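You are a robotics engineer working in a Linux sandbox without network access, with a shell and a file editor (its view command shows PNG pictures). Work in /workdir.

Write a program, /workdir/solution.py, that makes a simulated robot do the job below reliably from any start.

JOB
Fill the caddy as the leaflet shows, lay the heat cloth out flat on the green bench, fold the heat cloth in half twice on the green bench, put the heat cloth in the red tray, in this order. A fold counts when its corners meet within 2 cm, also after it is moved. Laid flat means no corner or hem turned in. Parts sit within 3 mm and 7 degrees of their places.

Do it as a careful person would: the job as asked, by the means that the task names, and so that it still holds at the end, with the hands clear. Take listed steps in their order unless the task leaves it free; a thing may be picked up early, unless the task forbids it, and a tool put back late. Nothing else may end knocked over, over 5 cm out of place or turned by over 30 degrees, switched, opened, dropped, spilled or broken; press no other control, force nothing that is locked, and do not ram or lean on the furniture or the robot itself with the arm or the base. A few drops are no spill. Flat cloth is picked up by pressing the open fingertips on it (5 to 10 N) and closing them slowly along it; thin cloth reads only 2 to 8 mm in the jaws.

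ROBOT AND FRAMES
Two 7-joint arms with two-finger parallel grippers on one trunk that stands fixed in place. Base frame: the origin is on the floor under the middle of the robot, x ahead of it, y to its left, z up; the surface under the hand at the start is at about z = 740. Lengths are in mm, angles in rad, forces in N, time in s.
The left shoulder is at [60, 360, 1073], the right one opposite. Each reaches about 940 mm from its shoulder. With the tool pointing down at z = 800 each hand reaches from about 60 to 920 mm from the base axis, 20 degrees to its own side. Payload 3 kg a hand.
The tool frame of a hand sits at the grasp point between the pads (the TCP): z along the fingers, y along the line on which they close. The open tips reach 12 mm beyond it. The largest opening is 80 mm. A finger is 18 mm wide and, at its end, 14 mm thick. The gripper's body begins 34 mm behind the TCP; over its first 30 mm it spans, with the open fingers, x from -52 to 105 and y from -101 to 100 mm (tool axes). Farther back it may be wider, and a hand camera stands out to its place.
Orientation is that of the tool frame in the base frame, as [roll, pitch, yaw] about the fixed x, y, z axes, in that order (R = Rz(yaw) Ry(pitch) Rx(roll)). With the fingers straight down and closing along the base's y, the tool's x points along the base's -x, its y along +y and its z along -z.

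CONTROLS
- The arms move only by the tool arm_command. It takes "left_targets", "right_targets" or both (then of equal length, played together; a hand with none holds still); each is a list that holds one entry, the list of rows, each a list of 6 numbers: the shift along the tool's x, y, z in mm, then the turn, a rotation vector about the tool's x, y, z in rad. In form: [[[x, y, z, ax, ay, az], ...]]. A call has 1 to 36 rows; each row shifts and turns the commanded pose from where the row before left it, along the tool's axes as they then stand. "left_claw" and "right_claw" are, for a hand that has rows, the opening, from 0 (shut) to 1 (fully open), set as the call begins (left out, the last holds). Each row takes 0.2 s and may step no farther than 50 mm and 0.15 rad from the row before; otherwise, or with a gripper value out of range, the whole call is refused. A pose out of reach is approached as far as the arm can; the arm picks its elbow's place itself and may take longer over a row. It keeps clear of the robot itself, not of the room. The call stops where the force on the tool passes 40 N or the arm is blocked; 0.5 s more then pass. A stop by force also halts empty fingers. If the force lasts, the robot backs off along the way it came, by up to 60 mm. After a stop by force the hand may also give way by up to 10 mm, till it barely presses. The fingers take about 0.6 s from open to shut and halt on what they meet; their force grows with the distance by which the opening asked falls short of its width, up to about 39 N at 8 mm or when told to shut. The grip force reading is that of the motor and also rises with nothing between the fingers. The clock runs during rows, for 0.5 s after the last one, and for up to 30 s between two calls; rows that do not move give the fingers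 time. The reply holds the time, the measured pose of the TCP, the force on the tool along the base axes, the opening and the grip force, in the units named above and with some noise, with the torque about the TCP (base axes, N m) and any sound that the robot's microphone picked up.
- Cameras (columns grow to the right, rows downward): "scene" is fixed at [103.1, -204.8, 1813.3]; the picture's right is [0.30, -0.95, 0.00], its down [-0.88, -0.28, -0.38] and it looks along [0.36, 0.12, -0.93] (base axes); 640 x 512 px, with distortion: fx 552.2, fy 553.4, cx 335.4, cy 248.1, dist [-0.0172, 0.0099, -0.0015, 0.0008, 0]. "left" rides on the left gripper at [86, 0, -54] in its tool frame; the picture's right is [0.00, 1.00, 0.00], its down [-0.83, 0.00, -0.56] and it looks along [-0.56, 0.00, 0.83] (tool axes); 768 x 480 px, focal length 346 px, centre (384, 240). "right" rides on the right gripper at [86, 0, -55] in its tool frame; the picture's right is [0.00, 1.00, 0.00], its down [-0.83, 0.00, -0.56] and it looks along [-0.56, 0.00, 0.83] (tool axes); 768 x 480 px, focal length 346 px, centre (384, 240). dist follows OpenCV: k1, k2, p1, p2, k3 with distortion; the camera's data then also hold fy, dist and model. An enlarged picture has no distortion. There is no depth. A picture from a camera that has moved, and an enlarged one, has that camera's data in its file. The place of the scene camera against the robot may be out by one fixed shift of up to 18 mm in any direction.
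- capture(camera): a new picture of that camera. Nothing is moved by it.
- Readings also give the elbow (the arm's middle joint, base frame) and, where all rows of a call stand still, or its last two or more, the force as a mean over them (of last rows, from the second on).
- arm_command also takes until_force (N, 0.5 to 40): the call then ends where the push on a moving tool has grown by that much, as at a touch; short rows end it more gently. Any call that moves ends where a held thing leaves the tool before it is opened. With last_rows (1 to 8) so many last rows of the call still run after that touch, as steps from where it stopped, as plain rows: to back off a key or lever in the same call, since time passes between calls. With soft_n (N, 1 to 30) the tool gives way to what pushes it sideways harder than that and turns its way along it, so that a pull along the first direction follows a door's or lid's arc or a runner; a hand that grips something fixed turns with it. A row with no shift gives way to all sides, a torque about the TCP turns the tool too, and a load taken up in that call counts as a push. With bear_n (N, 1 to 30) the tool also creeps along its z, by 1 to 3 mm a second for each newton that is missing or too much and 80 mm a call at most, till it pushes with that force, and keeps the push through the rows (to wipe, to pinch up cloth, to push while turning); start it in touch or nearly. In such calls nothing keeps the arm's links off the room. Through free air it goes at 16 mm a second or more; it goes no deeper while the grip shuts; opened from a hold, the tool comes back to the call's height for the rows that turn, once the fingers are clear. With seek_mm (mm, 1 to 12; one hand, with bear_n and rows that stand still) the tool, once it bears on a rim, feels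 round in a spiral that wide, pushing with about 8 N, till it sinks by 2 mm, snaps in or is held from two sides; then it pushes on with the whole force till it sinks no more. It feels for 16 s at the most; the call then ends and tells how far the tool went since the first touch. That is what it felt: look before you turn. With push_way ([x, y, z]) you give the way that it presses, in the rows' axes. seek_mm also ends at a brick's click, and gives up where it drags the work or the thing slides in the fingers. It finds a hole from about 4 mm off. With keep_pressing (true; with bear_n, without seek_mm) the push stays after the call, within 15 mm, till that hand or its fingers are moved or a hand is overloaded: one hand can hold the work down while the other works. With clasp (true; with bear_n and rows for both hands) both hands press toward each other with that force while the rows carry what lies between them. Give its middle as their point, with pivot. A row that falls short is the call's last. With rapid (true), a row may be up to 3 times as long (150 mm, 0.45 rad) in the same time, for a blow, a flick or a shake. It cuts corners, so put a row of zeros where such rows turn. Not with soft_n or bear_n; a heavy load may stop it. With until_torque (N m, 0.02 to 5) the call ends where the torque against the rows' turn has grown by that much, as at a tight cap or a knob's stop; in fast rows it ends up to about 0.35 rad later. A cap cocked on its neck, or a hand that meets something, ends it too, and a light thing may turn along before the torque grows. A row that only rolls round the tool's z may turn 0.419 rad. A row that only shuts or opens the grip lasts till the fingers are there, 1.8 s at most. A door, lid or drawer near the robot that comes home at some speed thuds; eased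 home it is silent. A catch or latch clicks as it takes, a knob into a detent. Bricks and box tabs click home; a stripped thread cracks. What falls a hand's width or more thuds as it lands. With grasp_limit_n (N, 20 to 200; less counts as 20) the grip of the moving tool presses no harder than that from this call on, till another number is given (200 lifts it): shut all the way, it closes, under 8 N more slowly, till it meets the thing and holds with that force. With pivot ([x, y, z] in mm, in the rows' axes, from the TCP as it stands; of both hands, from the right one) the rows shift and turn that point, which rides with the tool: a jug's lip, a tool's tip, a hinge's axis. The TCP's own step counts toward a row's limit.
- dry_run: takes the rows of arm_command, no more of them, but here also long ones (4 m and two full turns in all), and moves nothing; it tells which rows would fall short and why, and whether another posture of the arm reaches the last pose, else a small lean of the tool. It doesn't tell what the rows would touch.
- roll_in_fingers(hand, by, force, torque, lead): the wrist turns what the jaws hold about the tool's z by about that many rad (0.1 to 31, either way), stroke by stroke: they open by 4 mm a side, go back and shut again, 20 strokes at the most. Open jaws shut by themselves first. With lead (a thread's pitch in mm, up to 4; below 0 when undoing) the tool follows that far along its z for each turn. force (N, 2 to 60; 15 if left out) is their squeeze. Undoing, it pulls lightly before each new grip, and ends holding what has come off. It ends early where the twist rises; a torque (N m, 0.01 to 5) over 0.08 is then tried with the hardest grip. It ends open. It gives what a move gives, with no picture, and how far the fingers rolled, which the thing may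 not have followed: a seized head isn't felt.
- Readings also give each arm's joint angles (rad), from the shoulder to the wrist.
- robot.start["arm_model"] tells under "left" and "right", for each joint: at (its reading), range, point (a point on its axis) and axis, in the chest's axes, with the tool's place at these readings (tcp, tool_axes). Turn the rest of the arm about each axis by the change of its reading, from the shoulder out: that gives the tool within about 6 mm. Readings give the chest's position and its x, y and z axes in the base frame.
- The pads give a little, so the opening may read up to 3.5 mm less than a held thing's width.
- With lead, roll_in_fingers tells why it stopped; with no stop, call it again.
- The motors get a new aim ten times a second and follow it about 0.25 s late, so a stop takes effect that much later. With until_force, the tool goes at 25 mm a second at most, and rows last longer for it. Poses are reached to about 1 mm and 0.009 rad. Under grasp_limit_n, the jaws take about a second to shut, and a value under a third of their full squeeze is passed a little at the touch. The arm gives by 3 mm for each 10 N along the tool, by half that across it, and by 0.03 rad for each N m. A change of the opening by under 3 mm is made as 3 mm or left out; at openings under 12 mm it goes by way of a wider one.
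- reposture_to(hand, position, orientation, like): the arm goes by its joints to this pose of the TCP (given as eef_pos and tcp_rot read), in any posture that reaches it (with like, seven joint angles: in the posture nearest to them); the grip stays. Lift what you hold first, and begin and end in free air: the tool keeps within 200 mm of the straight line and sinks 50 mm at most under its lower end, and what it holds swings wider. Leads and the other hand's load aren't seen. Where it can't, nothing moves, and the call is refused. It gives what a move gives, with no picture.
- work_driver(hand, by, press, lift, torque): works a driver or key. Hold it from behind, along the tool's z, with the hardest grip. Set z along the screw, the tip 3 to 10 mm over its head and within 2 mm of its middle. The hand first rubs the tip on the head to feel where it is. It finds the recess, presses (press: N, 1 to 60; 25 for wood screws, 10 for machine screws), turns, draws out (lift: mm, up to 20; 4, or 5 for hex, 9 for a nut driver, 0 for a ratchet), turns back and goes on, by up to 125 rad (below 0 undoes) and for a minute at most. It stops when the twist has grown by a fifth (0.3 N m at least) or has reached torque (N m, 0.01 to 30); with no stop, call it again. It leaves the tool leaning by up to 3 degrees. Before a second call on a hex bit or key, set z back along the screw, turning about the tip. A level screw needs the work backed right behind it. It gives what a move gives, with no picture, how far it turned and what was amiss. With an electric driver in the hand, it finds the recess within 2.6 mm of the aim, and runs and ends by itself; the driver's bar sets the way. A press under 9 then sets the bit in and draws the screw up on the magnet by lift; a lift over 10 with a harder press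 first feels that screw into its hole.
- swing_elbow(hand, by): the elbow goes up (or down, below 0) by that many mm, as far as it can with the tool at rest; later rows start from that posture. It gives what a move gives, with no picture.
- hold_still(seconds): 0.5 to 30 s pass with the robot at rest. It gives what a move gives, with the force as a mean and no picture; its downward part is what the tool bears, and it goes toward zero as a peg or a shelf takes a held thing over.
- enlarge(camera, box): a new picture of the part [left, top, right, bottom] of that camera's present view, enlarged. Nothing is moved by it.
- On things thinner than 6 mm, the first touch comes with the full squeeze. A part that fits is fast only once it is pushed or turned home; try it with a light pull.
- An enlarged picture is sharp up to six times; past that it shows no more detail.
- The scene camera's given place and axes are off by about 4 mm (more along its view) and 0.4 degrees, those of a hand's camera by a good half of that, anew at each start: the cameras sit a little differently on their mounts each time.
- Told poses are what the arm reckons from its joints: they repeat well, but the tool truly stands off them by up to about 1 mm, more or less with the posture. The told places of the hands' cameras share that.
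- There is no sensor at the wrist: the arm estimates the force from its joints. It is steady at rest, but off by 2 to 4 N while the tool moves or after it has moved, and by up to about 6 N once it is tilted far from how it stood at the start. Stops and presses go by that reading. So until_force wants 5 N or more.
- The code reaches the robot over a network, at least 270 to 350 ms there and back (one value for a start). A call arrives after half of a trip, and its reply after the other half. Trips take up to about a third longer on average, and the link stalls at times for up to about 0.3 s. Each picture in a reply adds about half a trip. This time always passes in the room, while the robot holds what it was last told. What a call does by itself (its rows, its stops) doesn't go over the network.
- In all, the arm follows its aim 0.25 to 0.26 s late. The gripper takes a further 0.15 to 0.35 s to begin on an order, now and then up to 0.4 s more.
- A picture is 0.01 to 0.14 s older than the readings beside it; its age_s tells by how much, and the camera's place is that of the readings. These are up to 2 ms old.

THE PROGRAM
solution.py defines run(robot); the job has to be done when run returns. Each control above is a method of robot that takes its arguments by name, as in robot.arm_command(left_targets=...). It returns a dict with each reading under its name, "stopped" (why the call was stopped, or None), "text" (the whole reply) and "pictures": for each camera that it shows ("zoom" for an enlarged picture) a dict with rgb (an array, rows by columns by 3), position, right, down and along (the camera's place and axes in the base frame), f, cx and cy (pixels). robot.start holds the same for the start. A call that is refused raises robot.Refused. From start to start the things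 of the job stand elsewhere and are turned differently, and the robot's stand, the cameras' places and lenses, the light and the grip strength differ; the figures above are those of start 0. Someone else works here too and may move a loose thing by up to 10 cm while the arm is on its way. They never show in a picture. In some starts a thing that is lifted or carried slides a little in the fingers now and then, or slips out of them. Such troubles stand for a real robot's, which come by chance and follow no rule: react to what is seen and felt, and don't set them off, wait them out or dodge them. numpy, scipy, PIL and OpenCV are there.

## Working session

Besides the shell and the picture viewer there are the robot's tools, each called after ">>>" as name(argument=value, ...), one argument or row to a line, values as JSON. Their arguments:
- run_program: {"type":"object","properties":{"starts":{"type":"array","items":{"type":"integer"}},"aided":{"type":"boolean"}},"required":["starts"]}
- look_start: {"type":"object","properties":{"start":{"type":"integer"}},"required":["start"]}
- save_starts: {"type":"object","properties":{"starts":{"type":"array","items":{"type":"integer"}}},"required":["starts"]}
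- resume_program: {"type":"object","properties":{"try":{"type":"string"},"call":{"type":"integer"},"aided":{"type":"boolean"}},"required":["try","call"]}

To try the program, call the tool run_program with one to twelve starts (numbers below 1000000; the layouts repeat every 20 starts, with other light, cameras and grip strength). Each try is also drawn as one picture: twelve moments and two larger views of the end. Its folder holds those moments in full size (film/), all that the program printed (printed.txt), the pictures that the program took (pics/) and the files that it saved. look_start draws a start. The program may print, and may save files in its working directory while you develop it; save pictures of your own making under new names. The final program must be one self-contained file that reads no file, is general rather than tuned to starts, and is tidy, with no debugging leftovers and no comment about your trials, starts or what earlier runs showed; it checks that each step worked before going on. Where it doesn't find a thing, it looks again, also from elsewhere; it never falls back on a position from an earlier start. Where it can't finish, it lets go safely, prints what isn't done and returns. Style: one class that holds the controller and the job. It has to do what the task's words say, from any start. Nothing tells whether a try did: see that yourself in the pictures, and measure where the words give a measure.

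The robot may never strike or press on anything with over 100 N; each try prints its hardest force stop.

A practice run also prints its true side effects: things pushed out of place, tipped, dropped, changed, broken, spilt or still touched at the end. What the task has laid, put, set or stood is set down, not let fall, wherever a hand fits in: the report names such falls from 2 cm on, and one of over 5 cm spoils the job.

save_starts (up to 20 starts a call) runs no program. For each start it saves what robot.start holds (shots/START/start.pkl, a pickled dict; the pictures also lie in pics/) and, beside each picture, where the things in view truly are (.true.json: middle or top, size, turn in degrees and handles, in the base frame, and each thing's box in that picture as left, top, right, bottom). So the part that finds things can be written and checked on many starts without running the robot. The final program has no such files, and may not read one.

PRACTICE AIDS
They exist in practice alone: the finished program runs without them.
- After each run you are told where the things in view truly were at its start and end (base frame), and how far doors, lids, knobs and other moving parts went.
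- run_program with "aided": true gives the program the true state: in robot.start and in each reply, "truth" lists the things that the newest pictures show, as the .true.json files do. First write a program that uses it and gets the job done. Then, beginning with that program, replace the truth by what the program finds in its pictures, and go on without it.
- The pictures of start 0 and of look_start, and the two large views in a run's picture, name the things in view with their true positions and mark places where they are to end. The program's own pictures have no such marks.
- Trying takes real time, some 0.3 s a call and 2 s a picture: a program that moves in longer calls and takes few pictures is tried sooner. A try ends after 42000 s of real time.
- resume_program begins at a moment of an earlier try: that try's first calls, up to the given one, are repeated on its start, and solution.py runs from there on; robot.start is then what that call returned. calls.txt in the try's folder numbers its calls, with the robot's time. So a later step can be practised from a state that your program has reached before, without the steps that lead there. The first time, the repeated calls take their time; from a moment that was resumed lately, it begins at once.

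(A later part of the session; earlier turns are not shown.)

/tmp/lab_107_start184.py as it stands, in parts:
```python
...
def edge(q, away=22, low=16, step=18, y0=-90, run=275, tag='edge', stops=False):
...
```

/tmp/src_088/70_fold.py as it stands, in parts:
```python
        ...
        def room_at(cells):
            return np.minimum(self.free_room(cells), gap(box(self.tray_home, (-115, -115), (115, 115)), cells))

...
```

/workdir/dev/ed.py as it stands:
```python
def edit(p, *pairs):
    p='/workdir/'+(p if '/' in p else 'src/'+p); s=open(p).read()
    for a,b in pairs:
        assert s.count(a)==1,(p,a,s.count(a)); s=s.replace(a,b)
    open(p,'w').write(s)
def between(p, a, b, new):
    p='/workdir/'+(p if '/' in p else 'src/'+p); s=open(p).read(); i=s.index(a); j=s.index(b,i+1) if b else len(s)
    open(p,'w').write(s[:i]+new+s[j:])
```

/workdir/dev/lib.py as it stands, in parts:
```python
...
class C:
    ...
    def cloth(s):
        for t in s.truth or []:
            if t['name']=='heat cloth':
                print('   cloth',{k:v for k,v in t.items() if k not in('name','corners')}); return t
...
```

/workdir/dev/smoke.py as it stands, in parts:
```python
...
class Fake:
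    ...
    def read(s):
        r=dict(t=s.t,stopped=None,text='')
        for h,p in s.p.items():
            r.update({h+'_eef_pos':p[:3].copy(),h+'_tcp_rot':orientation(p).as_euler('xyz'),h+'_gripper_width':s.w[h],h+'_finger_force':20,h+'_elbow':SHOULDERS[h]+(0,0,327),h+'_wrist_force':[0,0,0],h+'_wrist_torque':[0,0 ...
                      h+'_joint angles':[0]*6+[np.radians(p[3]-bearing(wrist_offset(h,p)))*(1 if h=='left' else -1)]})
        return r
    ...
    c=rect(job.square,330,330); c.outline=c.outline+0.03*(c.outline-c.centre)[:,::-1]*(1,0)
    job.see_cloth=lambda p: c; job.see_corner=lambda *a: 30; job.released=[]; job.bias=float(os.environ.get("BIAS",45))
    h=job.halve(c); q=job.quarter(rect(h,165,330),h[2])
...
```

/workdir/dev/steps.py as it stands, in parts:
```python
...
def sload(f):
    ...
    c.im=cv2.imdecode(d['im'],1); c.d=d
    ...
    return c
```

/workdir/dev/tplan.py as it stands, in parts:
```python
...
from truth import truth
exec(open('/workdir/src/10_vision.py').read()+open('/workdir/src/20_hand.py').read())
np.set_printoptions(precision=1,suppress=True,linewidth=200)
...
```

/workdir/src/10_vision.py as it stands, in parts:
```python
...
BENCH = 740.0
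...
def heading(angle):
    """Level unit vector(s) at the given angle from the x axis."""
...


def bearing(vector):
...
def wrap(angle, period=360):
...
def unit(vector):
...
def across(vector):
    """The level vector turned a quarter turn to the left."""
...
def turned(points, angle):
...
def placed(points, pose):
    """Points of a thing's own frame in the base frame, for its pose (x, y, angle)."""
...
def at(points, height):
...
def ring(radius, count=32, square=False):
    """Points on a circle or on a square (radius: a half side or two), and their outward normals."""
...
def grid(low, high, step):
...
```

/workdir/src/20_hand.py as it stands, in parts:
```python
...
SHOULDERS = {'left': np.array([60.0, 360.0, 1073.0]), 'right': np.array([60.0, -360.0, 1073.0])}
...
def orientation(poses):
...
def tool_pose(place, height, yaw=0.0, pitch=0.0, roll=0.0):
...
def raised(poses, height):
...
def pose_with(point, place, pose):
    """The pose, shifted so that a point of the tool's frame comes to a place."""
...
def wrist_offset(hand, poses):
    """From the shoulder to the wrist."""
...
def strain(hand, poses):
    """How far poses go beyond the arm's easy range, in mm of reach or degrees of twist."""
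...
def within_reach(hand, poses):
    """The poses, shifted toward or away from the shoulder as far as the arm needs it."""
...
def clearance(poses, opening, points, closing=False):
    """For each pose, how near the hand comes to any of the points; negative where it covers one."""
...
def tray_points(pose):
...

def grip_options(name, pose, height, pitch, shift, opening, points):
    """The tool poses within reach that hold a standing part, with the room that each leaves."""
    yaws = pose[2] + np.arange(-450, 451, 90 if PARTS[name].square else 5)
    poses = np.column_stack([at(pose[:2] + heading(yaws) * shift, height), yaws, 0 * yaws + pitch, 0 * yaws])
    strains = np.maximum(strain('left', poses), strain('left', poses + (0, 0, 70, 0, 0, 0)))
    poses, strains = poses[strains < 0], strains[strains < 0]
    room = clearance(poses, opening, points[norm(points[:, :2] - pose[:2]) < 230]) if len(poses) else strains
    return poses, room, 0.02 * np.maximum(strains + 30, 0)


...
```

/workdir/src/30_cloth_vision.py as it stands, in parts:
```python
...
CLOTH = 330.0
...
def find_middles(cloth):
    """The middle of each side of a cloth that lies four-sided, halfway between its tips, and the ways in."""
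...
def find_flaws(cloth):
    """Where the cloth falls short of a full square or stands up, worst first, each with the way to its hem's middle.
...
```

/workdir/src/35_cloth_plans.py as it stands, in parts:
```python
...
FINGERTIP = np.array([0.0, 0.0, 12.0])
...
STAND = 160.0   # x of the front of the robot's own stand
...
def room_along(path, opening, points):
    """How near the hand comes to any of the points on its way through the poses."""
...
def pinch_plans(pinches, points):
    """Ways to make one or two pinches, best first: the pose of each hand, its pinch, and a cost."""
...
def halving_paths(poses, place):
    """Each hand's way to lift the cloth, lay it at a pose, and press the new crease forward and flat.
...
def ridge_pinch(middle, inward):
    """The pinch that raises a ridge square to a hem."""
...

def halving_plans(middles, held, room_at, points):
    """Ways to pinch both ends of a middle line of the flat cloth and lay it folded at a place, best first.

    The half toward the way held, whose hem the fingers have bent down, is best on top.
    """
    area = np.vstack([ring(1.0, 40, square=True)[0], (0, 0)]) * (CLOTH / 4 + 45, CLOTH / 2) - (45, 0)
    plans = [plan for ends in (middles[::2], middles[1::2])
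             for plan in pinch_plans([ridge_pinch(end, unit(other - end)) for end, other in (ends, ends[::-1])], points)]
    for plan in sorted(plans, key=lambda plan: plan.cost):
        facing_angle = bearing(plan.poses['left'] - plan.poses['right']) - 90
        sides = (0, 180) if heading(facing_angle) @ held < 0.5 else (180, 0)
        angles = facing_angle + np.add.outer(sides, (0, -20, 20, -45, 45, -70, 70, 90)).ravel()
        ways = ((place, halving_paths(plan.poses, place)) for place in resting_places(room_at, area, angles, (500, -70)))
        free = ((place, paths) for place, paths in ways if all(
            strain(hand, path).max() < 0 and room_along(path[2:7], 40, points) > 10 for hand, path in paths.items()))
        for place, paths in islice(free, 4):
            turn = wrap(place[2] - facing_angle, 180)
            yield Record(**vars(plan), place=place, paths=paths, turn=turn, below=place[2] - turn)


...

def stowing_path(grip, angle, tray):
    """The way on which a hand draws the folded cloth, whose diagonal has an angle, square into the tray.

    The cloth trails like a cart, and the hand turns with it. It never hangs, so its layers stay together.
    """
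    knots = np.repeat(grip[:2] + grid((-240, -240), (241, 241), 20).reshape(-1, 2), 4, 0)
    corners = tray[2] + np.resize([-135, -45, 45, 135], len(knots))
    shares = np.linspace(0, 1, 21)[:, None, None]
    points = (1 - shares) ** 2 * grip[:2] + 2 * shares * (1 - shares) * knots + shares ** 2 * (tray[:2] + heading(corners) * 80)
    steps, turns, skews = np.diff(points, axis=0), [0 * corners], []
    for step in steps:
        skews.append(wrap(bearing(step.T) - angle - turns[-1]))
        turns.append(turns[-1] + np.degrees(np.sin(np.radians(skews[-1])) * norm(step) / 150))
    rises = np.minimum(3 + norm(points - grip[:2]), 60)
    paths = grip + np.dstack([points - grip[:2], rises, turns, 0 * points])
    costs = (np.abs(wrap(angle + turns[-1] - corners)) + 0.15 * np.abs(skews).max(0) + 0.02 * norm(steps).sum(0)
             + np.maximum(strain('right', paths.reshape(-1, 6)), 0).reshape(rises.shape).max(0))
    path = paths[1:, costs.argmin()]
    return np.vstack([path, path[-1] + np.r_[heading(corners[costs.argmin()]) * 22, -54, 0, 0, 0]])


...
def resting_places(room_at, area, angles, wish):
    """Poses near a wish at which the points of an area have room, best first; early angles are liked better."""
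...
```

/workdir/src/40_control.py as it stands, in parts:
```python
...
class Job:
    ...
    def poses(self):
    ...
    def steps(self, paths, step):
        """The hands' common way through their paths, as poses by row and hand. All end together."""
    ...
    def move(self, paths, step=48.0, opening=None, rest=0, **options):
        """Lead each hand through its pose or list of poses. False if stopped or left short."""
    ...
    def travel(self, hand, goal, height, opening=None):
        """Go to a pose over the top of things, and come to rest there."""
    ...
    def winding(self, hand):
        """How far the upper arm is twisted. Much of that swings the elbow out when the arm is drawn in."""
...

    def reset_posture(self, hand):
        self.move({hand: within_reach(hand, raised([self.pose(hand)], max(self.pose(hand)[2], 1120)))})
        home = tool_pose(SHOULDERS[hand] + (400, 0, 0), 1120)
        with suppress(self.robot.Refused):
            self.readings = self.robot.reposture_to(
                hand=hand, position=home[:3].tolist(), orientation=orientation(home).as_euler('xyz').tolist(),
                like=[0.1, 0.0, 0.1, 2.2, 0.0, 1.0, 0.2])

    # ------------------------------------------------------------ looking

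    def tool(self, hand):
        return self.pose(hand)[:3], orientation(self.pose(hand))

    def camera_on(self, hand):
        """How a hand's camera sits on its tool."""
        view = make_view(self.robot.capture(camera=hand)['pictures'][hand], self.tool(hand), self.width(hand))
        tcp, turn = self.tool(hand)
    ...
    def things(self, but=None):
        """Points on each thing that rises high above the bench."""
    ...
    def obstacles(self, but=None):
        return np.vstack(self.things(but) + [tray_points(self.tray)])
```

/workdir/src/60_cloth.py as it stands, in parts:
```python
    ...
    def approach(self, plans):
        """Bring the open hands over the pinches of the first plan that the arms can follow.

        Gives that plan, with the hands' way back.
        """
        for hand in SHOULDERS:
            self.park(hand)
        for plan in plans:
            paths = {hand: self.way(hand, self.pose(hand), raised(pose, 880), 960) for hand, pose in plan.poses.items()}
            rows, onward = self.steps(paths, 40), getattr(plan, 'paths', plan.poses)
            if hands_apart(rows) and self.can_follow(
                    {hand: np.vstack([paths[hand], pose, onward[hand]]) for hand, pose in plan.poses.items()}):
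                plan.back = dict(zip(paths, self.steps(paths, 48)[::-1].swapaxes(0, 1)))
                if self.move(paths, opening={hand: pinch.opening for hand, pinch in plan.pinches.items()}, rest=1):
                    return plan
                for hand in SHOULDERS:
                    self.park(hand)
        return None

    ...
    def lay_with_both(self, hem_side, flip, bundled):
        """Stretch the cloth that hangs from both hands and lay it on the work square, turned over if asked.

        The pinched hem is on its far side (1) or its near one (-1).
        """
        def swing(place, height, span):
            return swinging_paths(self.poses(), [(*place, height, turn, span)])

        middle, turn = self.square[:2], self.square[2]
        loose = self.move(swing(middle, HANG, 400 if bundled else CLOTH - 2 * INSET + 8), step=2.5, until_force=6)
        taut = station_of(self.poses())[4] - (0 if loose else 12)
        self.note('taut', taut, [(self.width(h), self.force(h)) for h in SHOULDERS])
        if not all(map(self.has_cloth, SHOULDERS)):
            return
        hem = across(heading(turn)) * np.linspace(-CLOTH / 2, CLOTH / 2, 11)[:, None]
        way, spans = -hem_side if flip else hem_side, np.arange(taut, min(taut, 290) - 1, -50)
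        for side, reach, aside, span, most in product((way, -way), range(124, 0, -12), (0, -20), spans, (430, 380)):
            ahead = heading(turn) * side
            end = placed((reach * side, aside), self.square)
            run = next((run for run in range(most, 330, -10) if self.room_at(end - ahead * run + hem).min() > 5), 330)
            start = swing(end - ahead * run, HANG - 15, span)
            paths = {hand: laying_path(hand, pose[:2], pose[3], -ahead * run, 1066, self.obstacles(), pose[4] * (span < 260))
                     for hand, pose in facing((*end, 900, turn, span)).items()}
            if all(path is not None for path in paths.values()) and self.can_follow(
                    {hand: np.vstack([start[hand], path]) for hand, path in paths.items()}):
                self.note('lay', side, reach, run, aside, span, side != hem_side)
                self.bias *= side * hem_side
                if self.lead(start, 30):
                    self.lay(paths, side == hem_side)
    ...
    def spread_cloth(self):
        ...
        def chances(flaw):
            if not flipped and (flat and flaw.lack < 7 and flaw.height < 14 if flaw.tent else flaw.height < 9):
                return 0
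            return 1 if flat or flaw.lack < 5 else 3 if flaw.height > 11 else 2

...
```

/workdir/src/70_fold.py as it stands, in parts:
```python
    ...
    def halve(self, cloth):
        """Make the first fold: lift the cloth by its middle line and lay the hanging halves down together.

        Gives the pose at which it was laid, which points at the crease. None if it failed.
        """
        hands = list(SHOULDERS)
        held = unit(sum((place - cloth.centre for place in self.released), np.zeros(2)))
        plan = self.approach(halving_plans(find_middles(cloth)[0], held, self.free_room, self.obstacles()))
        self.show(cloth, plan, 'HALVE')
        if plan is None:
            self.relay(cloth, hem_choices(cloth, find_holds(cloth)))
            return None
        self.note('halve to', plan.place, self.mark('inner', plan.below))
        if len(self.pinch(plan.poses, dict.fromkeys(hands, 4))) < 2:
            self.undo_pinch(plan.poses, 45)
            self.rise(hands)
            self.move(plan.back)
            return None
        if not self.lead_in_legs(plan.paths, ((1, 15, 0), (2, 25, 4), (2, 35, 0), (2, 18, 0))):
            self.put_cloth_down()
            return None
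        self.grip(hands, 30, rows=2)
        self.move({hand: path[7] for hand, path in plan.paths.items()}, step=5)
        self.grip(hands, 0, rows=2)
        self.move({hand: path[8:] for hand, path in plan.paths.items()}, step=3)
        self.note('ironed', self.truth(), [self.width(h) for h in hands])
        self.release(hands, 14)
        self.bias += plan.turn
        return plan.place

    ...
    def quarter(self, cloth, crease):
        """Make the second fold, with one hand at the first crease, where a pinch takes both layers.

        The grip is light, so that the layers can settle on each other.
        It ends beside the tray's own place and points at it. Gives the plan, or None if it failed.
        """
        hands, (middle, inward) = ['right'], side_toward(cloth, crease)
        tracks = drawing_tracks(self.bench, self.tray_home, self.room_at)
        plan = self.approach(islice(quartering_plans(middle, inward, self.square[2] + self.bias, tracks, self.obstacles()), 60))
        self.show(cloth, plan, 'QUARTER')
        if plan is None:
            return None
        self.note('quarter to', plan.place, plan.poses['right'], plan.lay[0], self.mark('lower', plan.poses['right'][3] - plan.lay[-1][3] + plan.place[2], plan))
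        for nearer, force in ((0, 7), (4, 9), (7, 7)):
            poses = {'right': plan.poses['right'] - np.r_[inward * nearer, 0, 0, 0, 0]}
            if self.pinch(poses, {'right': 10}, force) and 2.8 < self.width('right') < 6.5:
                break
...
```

View /workdir/v/m.png

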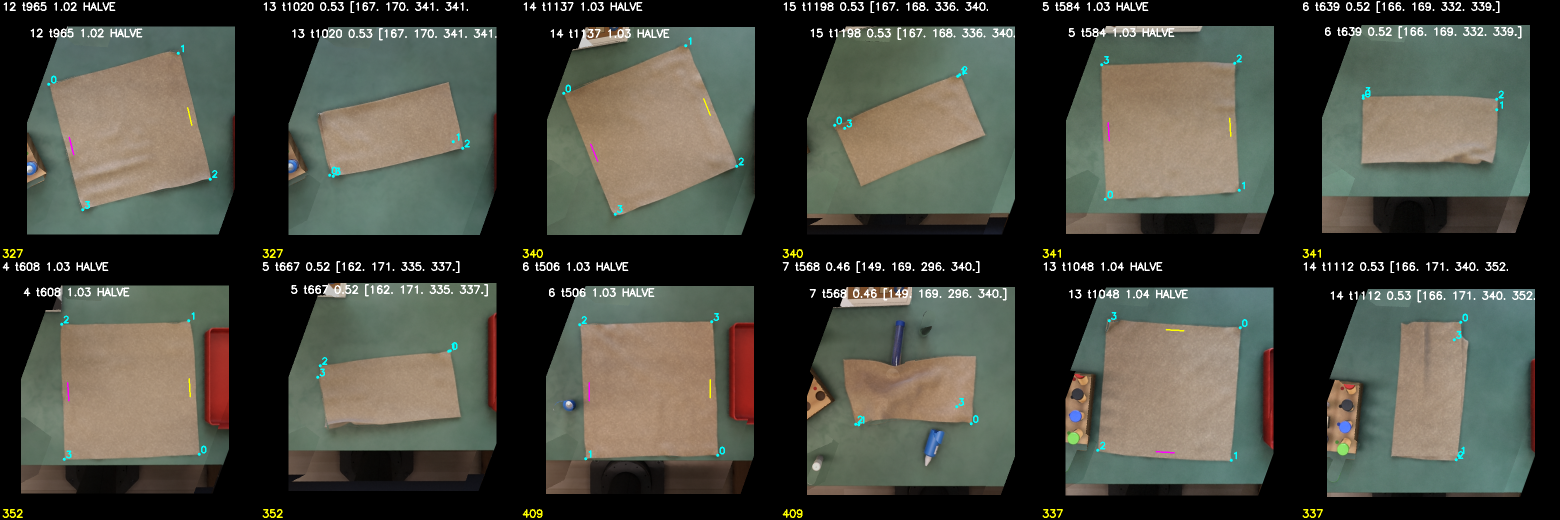

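```bash
cd /workdir && python - <<'E'
import sys; sys.path.insert(0,'dev')
from ed import *
f='src/35_cloth_plans.py'
between(f,"def halving_plans(middles","def stowing_path(",'''def halving_plans(middles, upper, lengthwise, room_at, points):
    """Ways to pinch both ends of a middle line of the flat cloth and lay it folded at a place, best first.

    That line best has the direction lengthwise, and the half toward the way upper is best on top.
    The crease ends up facing a way from which the right hand can take it.
    """
    def line(plan):
        return bearing(plan.poses['left'] - plan.poses['right'])

    area = np.vstack([ring(1.0, 40, square=True)[0], (0, 0)]) * (CLOTH / 4 + 45, CLOTH / 2) - (45, 0)
    plans = [plan for ends in (middles[::2], middles[1::2])
             for plan in pinch_plans([ridge_pinch(end, unit(other - end)) for end, other in (ends, ends[::-1])], points)[:3]]
    for plan in sorted(plans, key=lambda plan: (abs(wrap(line(plan) - lengthwise, 180)) > 45, plan.cost)):
        facing_angle = line(plan) - 90
        for side in (0, 180) if heading(facing_angle) @ upper < 0.3 else (180, 0):
            angles = facing_angle + side + np.array([0, -20, 20, -45, 45, -70, 70, -89, 89])
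            ways = ((place, halving_paths(plan.poses, place))
                    for place in resting_places(room_at, area, angles[np.abs(wrap(angles - 85)) < 125], (500, -70)))
            free = ((place, paths) for place, paths in ways if all(
                strain(hand, path).max() < 0 and room_along(path[2:7], 40, points) > 10 for hand, path in paths.items()))
            for place, paths in islice(free, 3):
                yield Record(**vars(plan), place=place, paths=paths, turn=wrap(place[2] - facing_angle, 180))


def drawing_twist(bench):
    """How far to the left of its way the second crease faces while the cloth is drawn. The way bends to that side."""
    return -45 if bench[:, 0].min() - STAND > 100 else 45


def drawing_track(edge, descent, run, turn):
    """Stations (x, y, rise, direction, tilt) that draw a hanging cloth up over the bench's edge at a pose.

    After a descent (ahead, rise, tilt) they run across the bench and turn, with the cloth trailing like a cart.
    """
    skew, turns = 55 * np.sign(turn), np.linspace(0, turn, 8)
    arc = (run, 0) - 183 * np.sign(turn) * across(heading(skew + turns) - heading(skew))
    stations = np.array([(ahead, 0, rise, 0, tilt) for ahead, rise, tilt in descent + [(140, 16, 0)]]
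                        + [(*place, 28, angle, 0) for place, angle in zip(arc, turns)]
                        + [(*arc[-1] + heading(turn) * 6, 27, turn, 0)])
    return np.column_stack([placed(stations[:, :2], edge), stations[:, 2:] + (0, edge[2], 0)])


def drawing_tracks(bench, tray, room_at):
    """Tracks over an edge of the bench that end with the cloth pointing at the tray, with their costs.

    Where the robot's stand leaves no room at the front edge, they go over the right one.
    There the hand tilts, so as to reach out under the hand rail.
    """
    front, right = bench.min(0)
    if drawing_twist(bench) < 0:
        out = -min(60, (front - STAND) / 2)
        descent = [(out, 265, 0), (out, 130, 0), (out, 31, 0), (out + 15, 16, 0), (20, 16, 0)]
        lanes = (480, 70), (440, 70), (400, 70), (370, 70), (345, 65), (330, 60), (315, 55), (300, 50)
        tracks = [(abs(beside - 400) / 20 - 0.5 * turn - 0.3 * run, drawing_track((front, tray[1] + beside, 0), descent, run, -turn))
                  for beside, turn in lanes for run in (325, 295, 265)]
    else:
        descent = [(130, 265, 0), (50, 255, 80), (-58, 240, 80), (-58, 178, 80), (-100, 140, 60), (-80, 80, 38),
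                   (-45, 35, 24), (-10, 22, 18), (50, 16, 0)]
        tracks = [(-0.1 * (behind + run) - 0.5 * turn, drawing_track((tray[0] + behind, right, 90), descent, run, turn))
                  for behind in (320, 290, 260) for run, turn in ((505, 110), (470, 110), (450, 100), (420, 90))]
    diamond = turned(ring(CLOTH / 4, 16, square=True)[0], 45) - (100, 0)
    return [(cost + max(10 - min(room_at(placed(diamond, pose)).min() for pose in track[-10:, [0, 1, 3]]), 0), track)
            for cost, track in tracks]


def drawing(track, twist, lean):
    """The poses of a hand along a track, and those that then bend the held corner up into a fin.

    The new crease faces a twist to the left of the way, and for the fin the hand turns to that.
    """
    end, angle = track[-1, :2], track[-1, 3]
    leans = Rotation.from_euler('YZY', [(tilt, -2 * twist, lean - 45) for tilt in track[:, 4]], degrees=True)
    lay = np.array([pose_with(FINGERTIP, at(place, BENCH + rise), tool_pose(place, 0, *angles + (direction, 0, 0)))
                    for (*place, rise, direction, _), angles in zip(track, leans.as_euler('ZYX', degrees=True))])
    bend = np.array([pose_with(FINGERTIP, at(end + heading(angle + twist) * ahead, BENCH + rise),
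                               lay[-1] + np.r_[0, 0, 0, twist, 45, 0] * share)
                     for ahead, rise, share in ((4, 17, 0.25), (8, 10.4, 0.5), (8, 9.4, 0.75), (8, 8.4, 1), (5, 7.4, 1))])
    return Record(lay=lay, bend=bend, twist=twist, place=np.r_[end - heading(angle) * 88, angle])


def quartering_plans(middle, inward, twist, tracks, points):
    """Ways for the right hand to take a halved cloth by the middle of its crease and lead it along a track, best first.

    The hand begins with a lean away from the cloth, and turns by 45 degrees as it rises. So the cloth hangs flat,
    folded again, with all its corners lowest. Drawn over an edge, its layers stay taut and do not shift on each other.
    """
    spot, plans = middle + inward * 17, []
    for lean, turns in product((22, 11, 33, 0), (0, 360)):
        pinch = pose_with(FINGERTIP, at(spot, BENCH + 3.4), tool_pose(spot, 0, bearing(-inward) + turns, lean))
        lift = pinch + [np.r_[inward * 30, 120, 0, -10, 0], np.r_[inward * 140, 265, 0, -45, 0]]
        if strain('right', np.vstack([pinch, raised(pinch, 900), lift])).max() > 0 or clearance(pinch, 42, points)[0] < 8:
            continue
        for cost, track in tracks:
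            way = drawing(track, twist, lean)
            path = np.vstack([lift, way.lay, way.bend])
            slack = -strain('right', np.vstack([pinch, path])).max()
            if slack > 0:
                plans.append(Record(**vars(way), poses={'right': pinch}, paths={'right': path},
                                    pinches={'right': Record(place=spot, along=bearing(inward), opening=42)},
                                    cost=cost + 2 * abs(lean - 22) - min(slack, 40) / 2))
    return (plan for plan in sorted(plans, key=lambda plan: plan.cost)
            if room_along(np.vstack([plan.lay[-12:], plan.bend[1::3]]), 30, points) > 10)


''')
edit('src/70_fold.py',
("""        held = unit(sum((place - cloth.centre for place in self.released), np.zeros(2)))
        plan = self.approach(halving_plans(find_middles(cloth)[0], held, self.free_room, self.obstacles()))
""","""        bent = [(1, place) for place in self.released] + [(max(flaw.height - 9, 0) ** 2, flaw.place) for flaw in find_flaws(cloth)]
        upper = unit(sum((weight * (place - cloth.centre) for weight, place in bent), np.zeros(2)))
        lengthwise = self.square[2] + self.bias - drawing_twist(self.bench)
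        plan = self.approach(halving_plans(find_middles(cloth)[0], upper, lengthwise, self.free_room, self.obstacles()))
"""),
("""        Gives the pose at which it was laid""","""        Bent corners go on top, where they cannot be tucked in. The line is the one after which the second fold
        draws the lowest layer along the bias.
        Gives the pose at which it was laid"""),
("self.mark('inner', plan.below)","self.mark('inner', plan.place[2] - plan.turn)"),
("        self.bias += plan.turn\n",""),
("quartering_plans(middle, inward, self.square[2] + self.bias, tracks,","quartering_plans(middle, inward, drawing_twist(self.bench), tracks,"))
edit('src/60_cloth.py',
("""            run = next((run for run in range(most, 330, -10) if self.room_at(end - ahead * run + hem).min() > 5), 330)
""","""            run = next((run for run in range(most, 330, -10) if has_room(end - ahead * run)), 330)
"""),
("""        middle, turn = self.square[:2], self.square[2]
        loose =""","""        def has_room(place):  # a wall stands behind the bench
            return self.room_at(place + hem).min() > 5 and (place + 0.8 * hem)[:, 0].max() < self.bench[:, 0].max() - 105

        middle, turn = self.square[:2], self.square[2]
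        loose ="""),
("""pinches.items()}, rest=1):
                    return plan""","""pinches.items()}, rest=1) and all(
                        map(self.unwind, paths)):
                    return plan"""),
("            return 1 if flat or flaw.lack < 5 else","            return 1 + (flaw.height > 13) if flat or flaw.lack < 5 else"))
between('src/40_control.py',"    def reset_posture(self, hand):","    # ------------------------------------------------------------ looking",'''    def reset_posture(self, hand, *over):
        """Take a hand up and, by the joints, ahead of its shoulder and then high over poses, with the elbow on top."""
        self.move({hand: within_reach(hand, raised([self.pose(hand)], max(self.pose(hand)[2], 1120)))})
        for goal in within_reach(hand, raised([tool_pose(SHOULDERS[hand] + (400, 0, 0), 0), *over], 1120)):
            turn, yaw = np.radians([bearing(wrist_offset(hand, goal)), goal[3]]) * (1 if hand == 'left' else -1)
            with suppress(self.robot.Refused):
                self.readings = self.robot.reposture_to(
                    hand=hand, position=goal[:3].tolist(), orientation=orientation(goal).as_euler('xyz').tolist(),
                    like=[-float(turn), 0.0, 0.0, 2.2, 0.0, 1.0, float(yaw - turn)])

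    def unwind(self, hand):
        """Give an arm that is wound up its usual posture, and bring the hand back. False if it did not get there."""
        pose = self.pose(hand)
        if self.winding(hand) < 1.2:
            return True
        self.reset_posture(hand, pose)
        return self.travel(hand, pose, 960)

''')
edit('src/40_control.py',("""        return np.vstack(self.things(but) + [tray_points(self.tray)])""","""        return np.vstack(self.things(but) + [tray_points(self.tray), wall_points(self.bench)])"""))
edit('src/20_hand.py',("def grip_options(",'''def wall_points(bench):
    """Points on the wall behind the bench."""
    return np.insert(grid((-700, BENCH + 60), (400, 1400), 40).reshape(-1, 2), 0, bench[:, 0].max() + 12, axis=1)


def grip_options('''))
E
python - <<'E'
import pickle,glob,numpy as np,re
exec(open('/workdir/dev/steps.py').read())
o=[]
for d in sorted(glob.glob('/workdir/runs/1[56][0258]_start*')):
    try: k=sload(d+'/steps/01.pkl').d['known']
    except: continue
    o.append(round(k['bench'][:,0].max()-k['tray'][0]-475))
print(sorted(o))
E
sed -i "s/job.show=lambda s,c,p/XX/" dev/smoke.py; sed -i "s/job.released=\[\]; job.bias/job.released=[job.square[:2]+eval(os.environ.get('UP','(-100,0)'))]; job.bias/" dev/smoke.py
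(UP="(-100,-100)" BIAS=45 Q=1 python dev/smoke.py 133_start240 133_start243 133_start247 132_start230 132_start233 132_start235 123_start205 133_start257; UP="(-100,100)" BIAS=45 Q=1 python dev/smoke.py 133_start240 133_start243 133_start247 132_start230 132_start233 132_start235;  BIAS=-45 Q=1 python dev/smoke.py 132_start221 133_start242 133_start244 123_start205 132_start226 123_start208 133_start252 133_start257 133_start259 ) 2>&1 | sed 's/array//g; s/\. */ /g; s/  */ /g'
```

```text
[-13, -3, -3, -3, -3, -3, -2, -2, -1, -1, -1, 0, 0, 0, 0, 0, 0, 0, 0, 1, 2, 2, 2, 3, 3, 3, 4, 4, 4, 4, 4, 5, 5, 5, 5, 5, 5, 5, 5, 5, 5, 5, 5, 6, 6, 6, 6, 7, 7, 7, 8, 8, 8, 9, 10, 10, 11, 13, 80, 125]
2568 solution py
start240 [ 437 -486 0 ] sq [ 490 -190 20 ] half [450 -30 110 ] q (([ 522 , -287 , 200 ]), 45, ('r', 22, ([ 722 , -588 ]), -154)) [ -6 -18 -134 ] [90, 14, 0] 3 6
start243 [ 440 -333 0 ] sq [520 -60 0 ] half [470 30 90 ] q (([ 555 , -134 , 200 ]), 45, ('r', 22, ([ 755 , -435 ]), -158)) [ -5 -19 -135 ] [90, 14, 0] 3 6
start247 [ 440 -432 0 ] sq [ 520 -150 15 ] half [ 590 -170 -5 ] q (([ 555 , -233 , 200 ]), 45, ('r', 22, ([ 755 , -534 ]), -158)) [ -5 -19 -135 ] [90, 14, 0] 5 3
start230 [ 437 -384 0 ] sq [ 530 -110 0 ] half [450 -30 90 ] q (([ 552 , -185 , 200 ]), 45, ('r', 22, ([ 752 , -486 ]), -158)) [ -5 -19 -135 ] [90, 14, 0] 3 3
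Traceback (most recent call last):
 File "/workdir/dev/smoke py", line 45, in <module>
 h=job halve(c); q=job quarter(rect(h,165,330),h[2])
 ~~~~~~~~~~~^^^^^^^^^^^^^^^^^^^^^^
 File "<string>", line 2295, in quarter
 File "<string>", line 2048, in lead_in_legs
 File "<string>", line 2048, in <genexpr>
 File "<string>", line 2037, in lead
 File "<string>", line 2447, in g
 File "<string>", line 2447, in g
 File "<string>", line 1422, in move
 File "/workdir/dev/smoke py", line 31, in _cloth_w
 r=_ac(s, **k)
 File "/workdir/dev/smoke py", line 18, in arm_command
 r=np (r); assert norm(r[:3])<=(150 if k get("rapid") else 50) and norm(r[3:])<=0 15,r
 ^^^^^^^^^^^^^^^^^^^^^^^^^^^^^^^^^^^^^^^^^^^^^^^^^^^^^^^^^^^^^^^^^^
AssertionError: [ 3 16 -2 58 6 0 13 -0 03 -0 07]
2568 solution py
start240 [ 437 -486 0 ] sq [ 490 -190 20 ] half [510 -90 -0 ] q (([ 522 , -287 , 200 ]), 45, ('r', 22, ([ 722 , -588 ]), -154)) [ -6 -18 -134 ] [90, 14, 0] 3 6
start243 [ 440 -333 0 ] sq [520 -60 0 ] half [510 -70 -20 ] q (([ 555 , -134 , 200 ]), 45, ('r', 22, ([ 755 , -435 ]), -158)) [ -5 -19 -135 ] [90, 14, 0] 3 6
start247 [ 440 -432 0 ] sq [ 520 -150 15 ] half [ 590 -170 -5 ] q (([ 555 , -233 , 200 ]), 45, ('r', 22, ([ 755 , -534 ]), -158)) [ -5 -19 -135 ] [90, 14, 0] 3 8
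start230 [ 437 -384 0 ] sq [ 530 -110 0 ] half [510 -70 -20 ] q (([ 552 , -185 , 200 ]), 45, ('r', 22, ([ 752 , -486 ]), -158)) [ -5 -19 -135 ] [90, 14, 0] 3 1
start233 [ 440 -435 0 ] sq [ 480 -140 20 ] half [ 530 -190 -0 ] q (([ 555 , -236 , 200 ]), 45, ('r', 22, ([ 755 , -537 ]), -158)) [ -5 -19 -135 ] [90, 14, 0] 3 8
start235 [ 440 -333 0 ] sq [520 -90 0 ] half [510 -70 -1 ] q (([ 555 , -134 , 200 ]), 45, ('r', 22, ([ 755 , -435 ]), -158)) [ -5 -19 -135 ] [90, 14, 0] 4 0
2568 solution py
start221 [ 542 -435 0 ] sq [530 10 0 ] half [570 -70 -1 ] q (([ 617 , -128 , -70 ]), -45, ('r', 22, ([260 , 0 ]), -150)) [ -5 -5 -135 ] [90, 0, 0] 3 2
start242 [ 590 -336 0 ] sq [570 0 0 ] half [610 -70 -1 ] q (([667 , -69 , -70 ]), -45, ('r', 22, ([310 , 59 ]), -134)) [ -5 -5 -135 ] [90, 0, 0] 3 2
start244 [ 539 -438 0 ] sq [ 540 -190 5 ] half [ 570 -150 4 ] q (([ 617 , -131 , -70 ]), -45, ('r', 22, ([260 , -3 ]), -150)) [ -5 -5 -135 ] [90, 0, 0] 3 6
start205 [ 539 -384 0 ] sq [ 530 -130 5 ] half [ 570 -150 -15 ] q (([ 624 , -161 , -65 ]), -45, ('r', 22, ([265 , -44 ]), -132)) [ -6 -45 -134 ] [90, 42, 0] 4 0
start226 [ 488 -381 0 ] sq [ 530 -130 5 ] half [530 -90 4 ] q (([ 572 , -114 , -70 ]), -45, ('r', 22, ([218 , 14 ]), -152)) [ -5 -5 -135 ] [90, 0, 0] 3 5
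start208 [ 539 -282 0 ] sq [550 -20 0 ] half [570 -10 -1 ] q (([622 , -15 , -70 ]), -45, ('r', 22, ([265 , 113 ]), -140)) [ -6 -4 -135 ] [90, 0, 0] 3 6
start252 [ 491 -336 0 ] sq [ 460 -110 0 ] half [490 -70 -1 ] q (([562 , -99 , -70 ]), -45, ('r', 22, ([212 , 29 ]), -151)) [ -5 -34 -135 ] [90, 29, 0] 3 6
start257 [ 542 -384 0 ] sq [ 540 -150 0 ] half [ 550 -150 -1 ] q (([ 620 , -165 , -60 ]), -45, ('r', 22, ([260 , -59 ]), -125)) [ -5 -49 -135 ] [90, 44, 0] 4 4
start259 [ 590 -384 0 ] sq [580 0 0 ] half [630 -70 -1 ] q (([ 672 , -117 , -70 ]), -45, ('r', 11, ([315 , 9 ]), -123)) [ -6 -4 -134 ] [90, 0, 0] 3 2
```

```bash
cd /workdir && wc -l src/*.py final/run.py 2>/dev/null; ls src dev final 2>/dev/null; cat build.sh; cat src/40_control.py
```

```text
   504 src/10_vision.py
   171 src/20_hand.py
   251 src/30_cloth_vision.py
   431 src/35_cloth_plans.py
   195 src/40_control.py
   328 src/50_caddy.py
   345 src/60_cloth.py
   210 src/70_fold.py
  2435 total
dev:
A1.py
CALL.sh
CC.py
DG.py
EAR.py
EAR2.py
EX.py
FL.py
FL2.py
FS.py
G.py
H.py
HANG.py
HB.py
INS.py
K.py
L.sh
L2.sh
L3.sh
LD.py
LL.sh
LY.py
LY2.py
OR.py
P1.py
P2.py
PAR.py
PB.py
PP.py
PR.py
PW.py
Q.py
Q2.py
Q3.py
QC.py
QF.py
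QV.py
RB.py
S.py
S2.sh
SC.py
SN.py
ST.py
T2.py
TQ.py
TR.py
TS.py
TS2.py
TX.py
U.py
UC.py
UF.py
V.py
W.py
W.sh
W2.py
W3.sh
WG.py
WN.py
X.sh
Z.py
__pycache__
data.py
ed.py
heaps.py
hooks.py
lab_base.py
lab_c.py
lab_q.py
lab_s.py
lay.py
layout_runs.txt
layouts.pkl
lib.py
mk.sh
mont.py
mq.sh
ms.sh
params.txt
plotlay.py
pstat.py
run_all.py
run_caddy.py
run_draws.py
run_drop.py
run_fold.py
run_force.py
run_hang.py
run_lab.py
run_lab0.py
run_lab2.py
run_look.py
run_mid.py
run_relays.py
run_resume.py
run_rev.py
run_rub.py
run_slant.py
run_spread.py
run_sweep.py
run_sym.py
run_tent.py
run_var.py
run_wide.py
run_x.py
smoke.py
steps.py
tflaw.py
tholds.py
tlay.py
tlying.py
tmid.py
tparts.py
tplan.py
truth.py
tslip.py
tsurvey.py
tv.py
two.py
variants.txt

src:
10_vision.py
20_hand.py
30_cloth_vision.py
35_cloth_plans.py
40_control.py
50_caddy.py
60_cloth.py
70_fold.py
final
#!/bin/bash
# build.sh [dev-run-file]
cd /workdir
if [ -n "$1" ]; then cat src/*.py dev/hooks.py dev/$1.py > solution.py
else cat src/*.py src/final/run.py | grep -vE '^\s*(self\.(note|show|stack|report)\(|save_state\(|cloth\.views = )' | sed 's/for attempt in range/for _ in range/' > solution.py; fi
python -m py_compile solution.py && wc -l solution.py


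class Unfinished(Exception):
    """A step of the job could not be done."""


class Job:
    """The controller of both arms, and the job that it does with them."""

    def __init__(self, robot):
        self.robot = robot
        self.readings = robot.hold_still(seconds=0.5)
        self.cameras = {hand: self.camera_on(hand) for hand in SHOULDERS}
        self.parking = {'left': tool_pose((400, 330), 1080, -40), 'right': tool_pose((400, -350), 1080, 20)}
        self.bench = self.leaflet = self.tray = self.tray_home = self.caddy = self.covered = self.square = None
        self.held = None   # the part that was last taken
        self.loose = []    # parts that stand on the bench
        self.seated = []   # parts that stand in the caddy
        self.failures = []  # poses of parts, and of the tool, at which a part could not be taken
        self.avoided = []  # places at which a pinch caught no cloth, or did no good
        self.released = []  # places at which the cloth was last let go
        self.bias = 45.0   # the diagonal along which the cloth is drawn, as an angle from the work square's

    # ------------------------------------------------------------ moving

    def pose(self, hand):
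        """The tool's pose, with its yaw counted on through the turns that the wrist has made."""
        turn = Rotation.from_euler('xyz', self.readings[hand + '_tcp_rot']) * DOWN.inv()
        pose = np.r_[self.readings[hand + '_eef_pos'], turn.as_euler('ZYX', degrees=True)]
        twist = np.degrees(self.readings[hand + '_joint angles'][6]) * (1 if hand == 'left' else -1)
        rough = bearing(wrist_offset(hand, pose)) + twist
        pose[3] = rough + wrap(pose[3] - rough)
        return pose

    def poses(self):
        return {hand: self.pose(hand) for hand in SHOULDERS}

    def width(self, hand):
        return self.readings[hand + '_gripper_width']

    def force(self, hand):
        return np.array(self.readings[hand + '_wrist_force'])

    def steps(self, paths, step):
        """The hands' common way through their paths, as poses by row and hand. All end together."""
        ways = [np.vstack([self.pose(hand), path]) for hand, path in paths.items()]
        corners = np.stack([np.pad(way, ((max(map(len, ways)) - len(way), 0), (0, 0)), 'edge') for way in ways], 1)
        poses = [corners[0]]
        for start, end in zip(corners, corners[1:]):
            turn = (orientation(start).inv() * orientation(start + (end - start) / 100)).magnitude() * 100
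            count = max(norm(end[:, :3] - start[:, :3]).max() / step, turn.max() / 0.14, 0.5)
            poses.extend(np.linspace(start, end, int(np.ceil(count)) + 1)[1:])
        return np.array(poses)

    def move(self, paths, step=48.0, opening=None, rest=0, **options):
        """Lead each hand through its pose or list of poses. False if stopped or left short."""
        poses = self.steps(paths, step)
        poses = np.concatenate([poses] + [poses[-1:]] * rest)
        for first in range(0, len(poses) - 1, 36):
            command = dict(options)
            for index, hand in enumerate(paths):
                command[hand + '_targets'] = [rows_between(poses[first:first + 37, index])]
                if opening is not None:
                    command[hand + '_claw'] = (opening[hand] if isinstance(opening, dict) else opening) / 80
            self.readings = self.robot.arm_command(**command)
            goals = poses[first:first + 37][-1]
            missed = max(norm(self.pose(hand)[:3] - goal[:3]) for hand, goal in zip(paths, goals))
            if self.readings['stopped'] or missed > 12:
                return False
        return True

    def grip(self, hands, opening, rows=1, **options):
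        """Set the opening of hands that stand still, or with None keep it."""
        for hand in hands:
            options[hand + '_targets'] = [[[0.0] * 6] * rows]
            if opening is not None:
                options[hand + '_claw'] = opening / 80
        self.readings = self.robot.arm_command(**options)

    def can_follow(self, paths):
        """Whether the arms can go along these paths from where they are."""
        poses = self.steps(paths, 48.0)
        poses = poses[np.unique(np.linspace(0, len(poses) - 1, 37).astype(int))]
        rows = {hand + '_targets': [rows_between(poses[:, index])] for index, hand in enumerate(paths)}
        try:
            return 'every row is in reach' in self.robot.dry_run(**rows)['text']
        except self.robot.Refused:
            return False

    def way(self, hand, start, goal, height):
        """Poses that lead up to a height at least, across within reach, and down to a goal."""
        def slow_climb(pose, top):  # among the things on the bench the rows are short
            return [raised(pose, level) for level in np.arange(pose[2] + 22, min(top - 10, 930), 22)]

        ends = raised([start, goal], 0)
        ends[:, 2] = np.maximum([start[2], goal[2]], height)
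        count = 2 + int(max(norm(ends[1, :3] - ends[0, :3]) / 44, np.abs(ends[1, 3:] - ends[0, 3:]).sum() / 7.8))
        level = within_reach(hand, np.linspace(*ends, count))
        if self.leaflet is not None and height < LEAFLET_TOP + 40:
            if clearance(level, 60, leaflet_points(self.leaflet)).min() < 15:
                return self.way(hand, start, goal, height + 30)
        return np.vstack(slow_climb(start, ends[0, 2]) + [level] + slow_climb(goal, ends[1, 2])[::-1] + [goal])

    def travel(self, hand, goal, height, opening=None):
        """Go to a pose over the top of things, and come to rest there."""
        return self.move({hand: self.way(hand, self.pose(hand), goal, height)}, opening=opening, rest=1)

    def reach(self, hand, goal, height, opening=None):
        """Travel with an empty hand. Where the arm is wound up or jams, give it its usual posture, then the other arm too."""
        for jammed in ([hand] * (self.winding(hand) > 1.5), [hand], [OTHER[hand], hand]):
            for arm in jammed:
                self.reset_posture(arm)
            if self.travel(hand, goal, height, opening):
                return
        raise Unfinished(f'the {hand} hand cannot get to {np.round(goal[:3])}')

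    def winding(self, hand):
        """How far the upper arm is twisted. Much of that swings the elbow out when the arm is drawn in."""
        return abs(self.readings[hand + '_joint angles'][2])

    def reset_posture(self, hand, *over):
        """Take a hand up and, by the joints, ahead of its shoulder and then high over poses, with the elbow on top."""
        self.move({hand: within_reach(hand, raised([self.pose(hand)], max(self.pose(hand)[2], 1120)))})
        for goal in within_reach(hand, raised([tool_pose(SHOULDERS[hand] + (400, 0, 0), 0), *over], 1120)):
            turn, yaw = np.radians([bearing(wrist_offset(hand, goal)), goal[3]]) * (1 if hand == 'left' else -1)
            with suppress(self.robot.Refused):
                self.readings = self.robot.reposture_to(
                    hand=hand, position=goal[:3].tolist(), orientation=orientation(goal).as_euler('xyz').tolist(),
                    like=[-float(turn), 0.0, 0.0, 2.2, 0.0, 1.0, float(yaw - turn)])

    def unwind(self, hand):
        """Give an arm that is wound up its usual posture, and bring the hand back. False if it did not get there."""
        pose = self.pose(hand)
        if self.winding(hand) < 1.2:
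            return True
        self.reset_posture(hand, pose)
        return self.travel(hand, pose, 960)

    # ------------------------------------------------------------ looking

    def tool(self, hand):
        return self.pose(hand)[:3], orientation(self.pose(hand))

    def camera_on(self, hand):
        """How a hand's camera sits on its tool."""
        view = make_view(self.robot.capture(camera=hand)['pictures'][hand], self.tool(hand), self.width(hand))
        tcp, turn = self.tool(hand)
        return Record(offset=turn.inv().apply(view.position - tcp), axes=turn.inv().as_matrix() @ view.axes,
                      focal=view.focal, centre=view.centre, size=np.array(view.rgb.shape[1::-1]),
                      error=np.zeros(6), cast=None)

    def look(self, hand, target=None, half=0.0):
        """A view of a hand's camera: all of it, or enlarged to a half width around a target."""
        camera, (tcp, turn) = self.cameras[hand], self.tool(hand)
        if target is None:
            picture = self.robot.capture(camera=hand)['pictures'][hand]
        else:
            local = (turn.inv().apply(target - tcp) - camera.offset) @ camera.axes
            size = np.minimum(camera.size * half * camera.focal / local[2] / camera.size[1], camera.size / 2)
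            middle = np.clip(camera.centre + camera.focal * local[:2] / local[2], size, camera.size - size)
            frame = np.r_[middle - size, middle + size].round().astype(int).tolist()
            picture = self.robot.enlarge(camera=hand, box=frame)['pictures']['zoom']
        view = make_view(picture, (tcp, turn), self.width(hand))
        view.cast = camera.cast
        mount(view, camera.error)
        return view

    def look_from(self, place, height, pitch=34.0, yaw=0.0, target=None, half=0.0, hand='left'):
        """A view with a hand's camera at a place; a pitch of 34 makes it look straight down."""
        if not self.has_cloth(OTHER[hand]):
            self.park(OTHER[hand])
        pose = pose_with(self.cameras[hand].offset, at(place, height), tool_pose(place, 0, yaw, pitch))
        self.reach(hand, within_reach(hand, pose[None])[0], min(pose[2], 1060), opening=80)
        return self.look(hand, target, half)

    def park(self, hand):
        """Take a hand out of the way; first straight away from the other one, if that is near."""
        pose, away = self.pose(hand), self.pose(hand)[:3] - self.pose(OTHER[hand])[:3]
        if norm(pose[:3] - self.parking[hand][:3]) > 20:
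            if norm(away) < 230:
                aside = pose + np.r_[unit(away[:2]) * 100, 0, 0.4 * (OUTWARD[hand] - pose[3]), 0, 0]
                self.travel(hand, raised(aside, max(pose[2], 930)), 930)
            self.reach(hand, self.parking[hand], 1000, opening=80)
            if self.winding(hand) > 0.6:
                self.reset_posture(hand)
                self.reach(hand, self.parking[hand], 1000)

    def things(self, but=None):
        """Points on each thing that rises high above the bench."""
        return ([caddy_points(self.caddy), leaflet_points(self.leaflet)]
                + [part_points(part.name, part.pose) for part in self.loose if part is not but]
                + [part_points(part.name, self.hole_pose(part.hole), HOLE_FLOOR) for part in self.seated])

    def obstacles(self, but=None):
        return np.vstack(self.things(but) + [tray_points(self.tray), wall_points(self.bench)])
```

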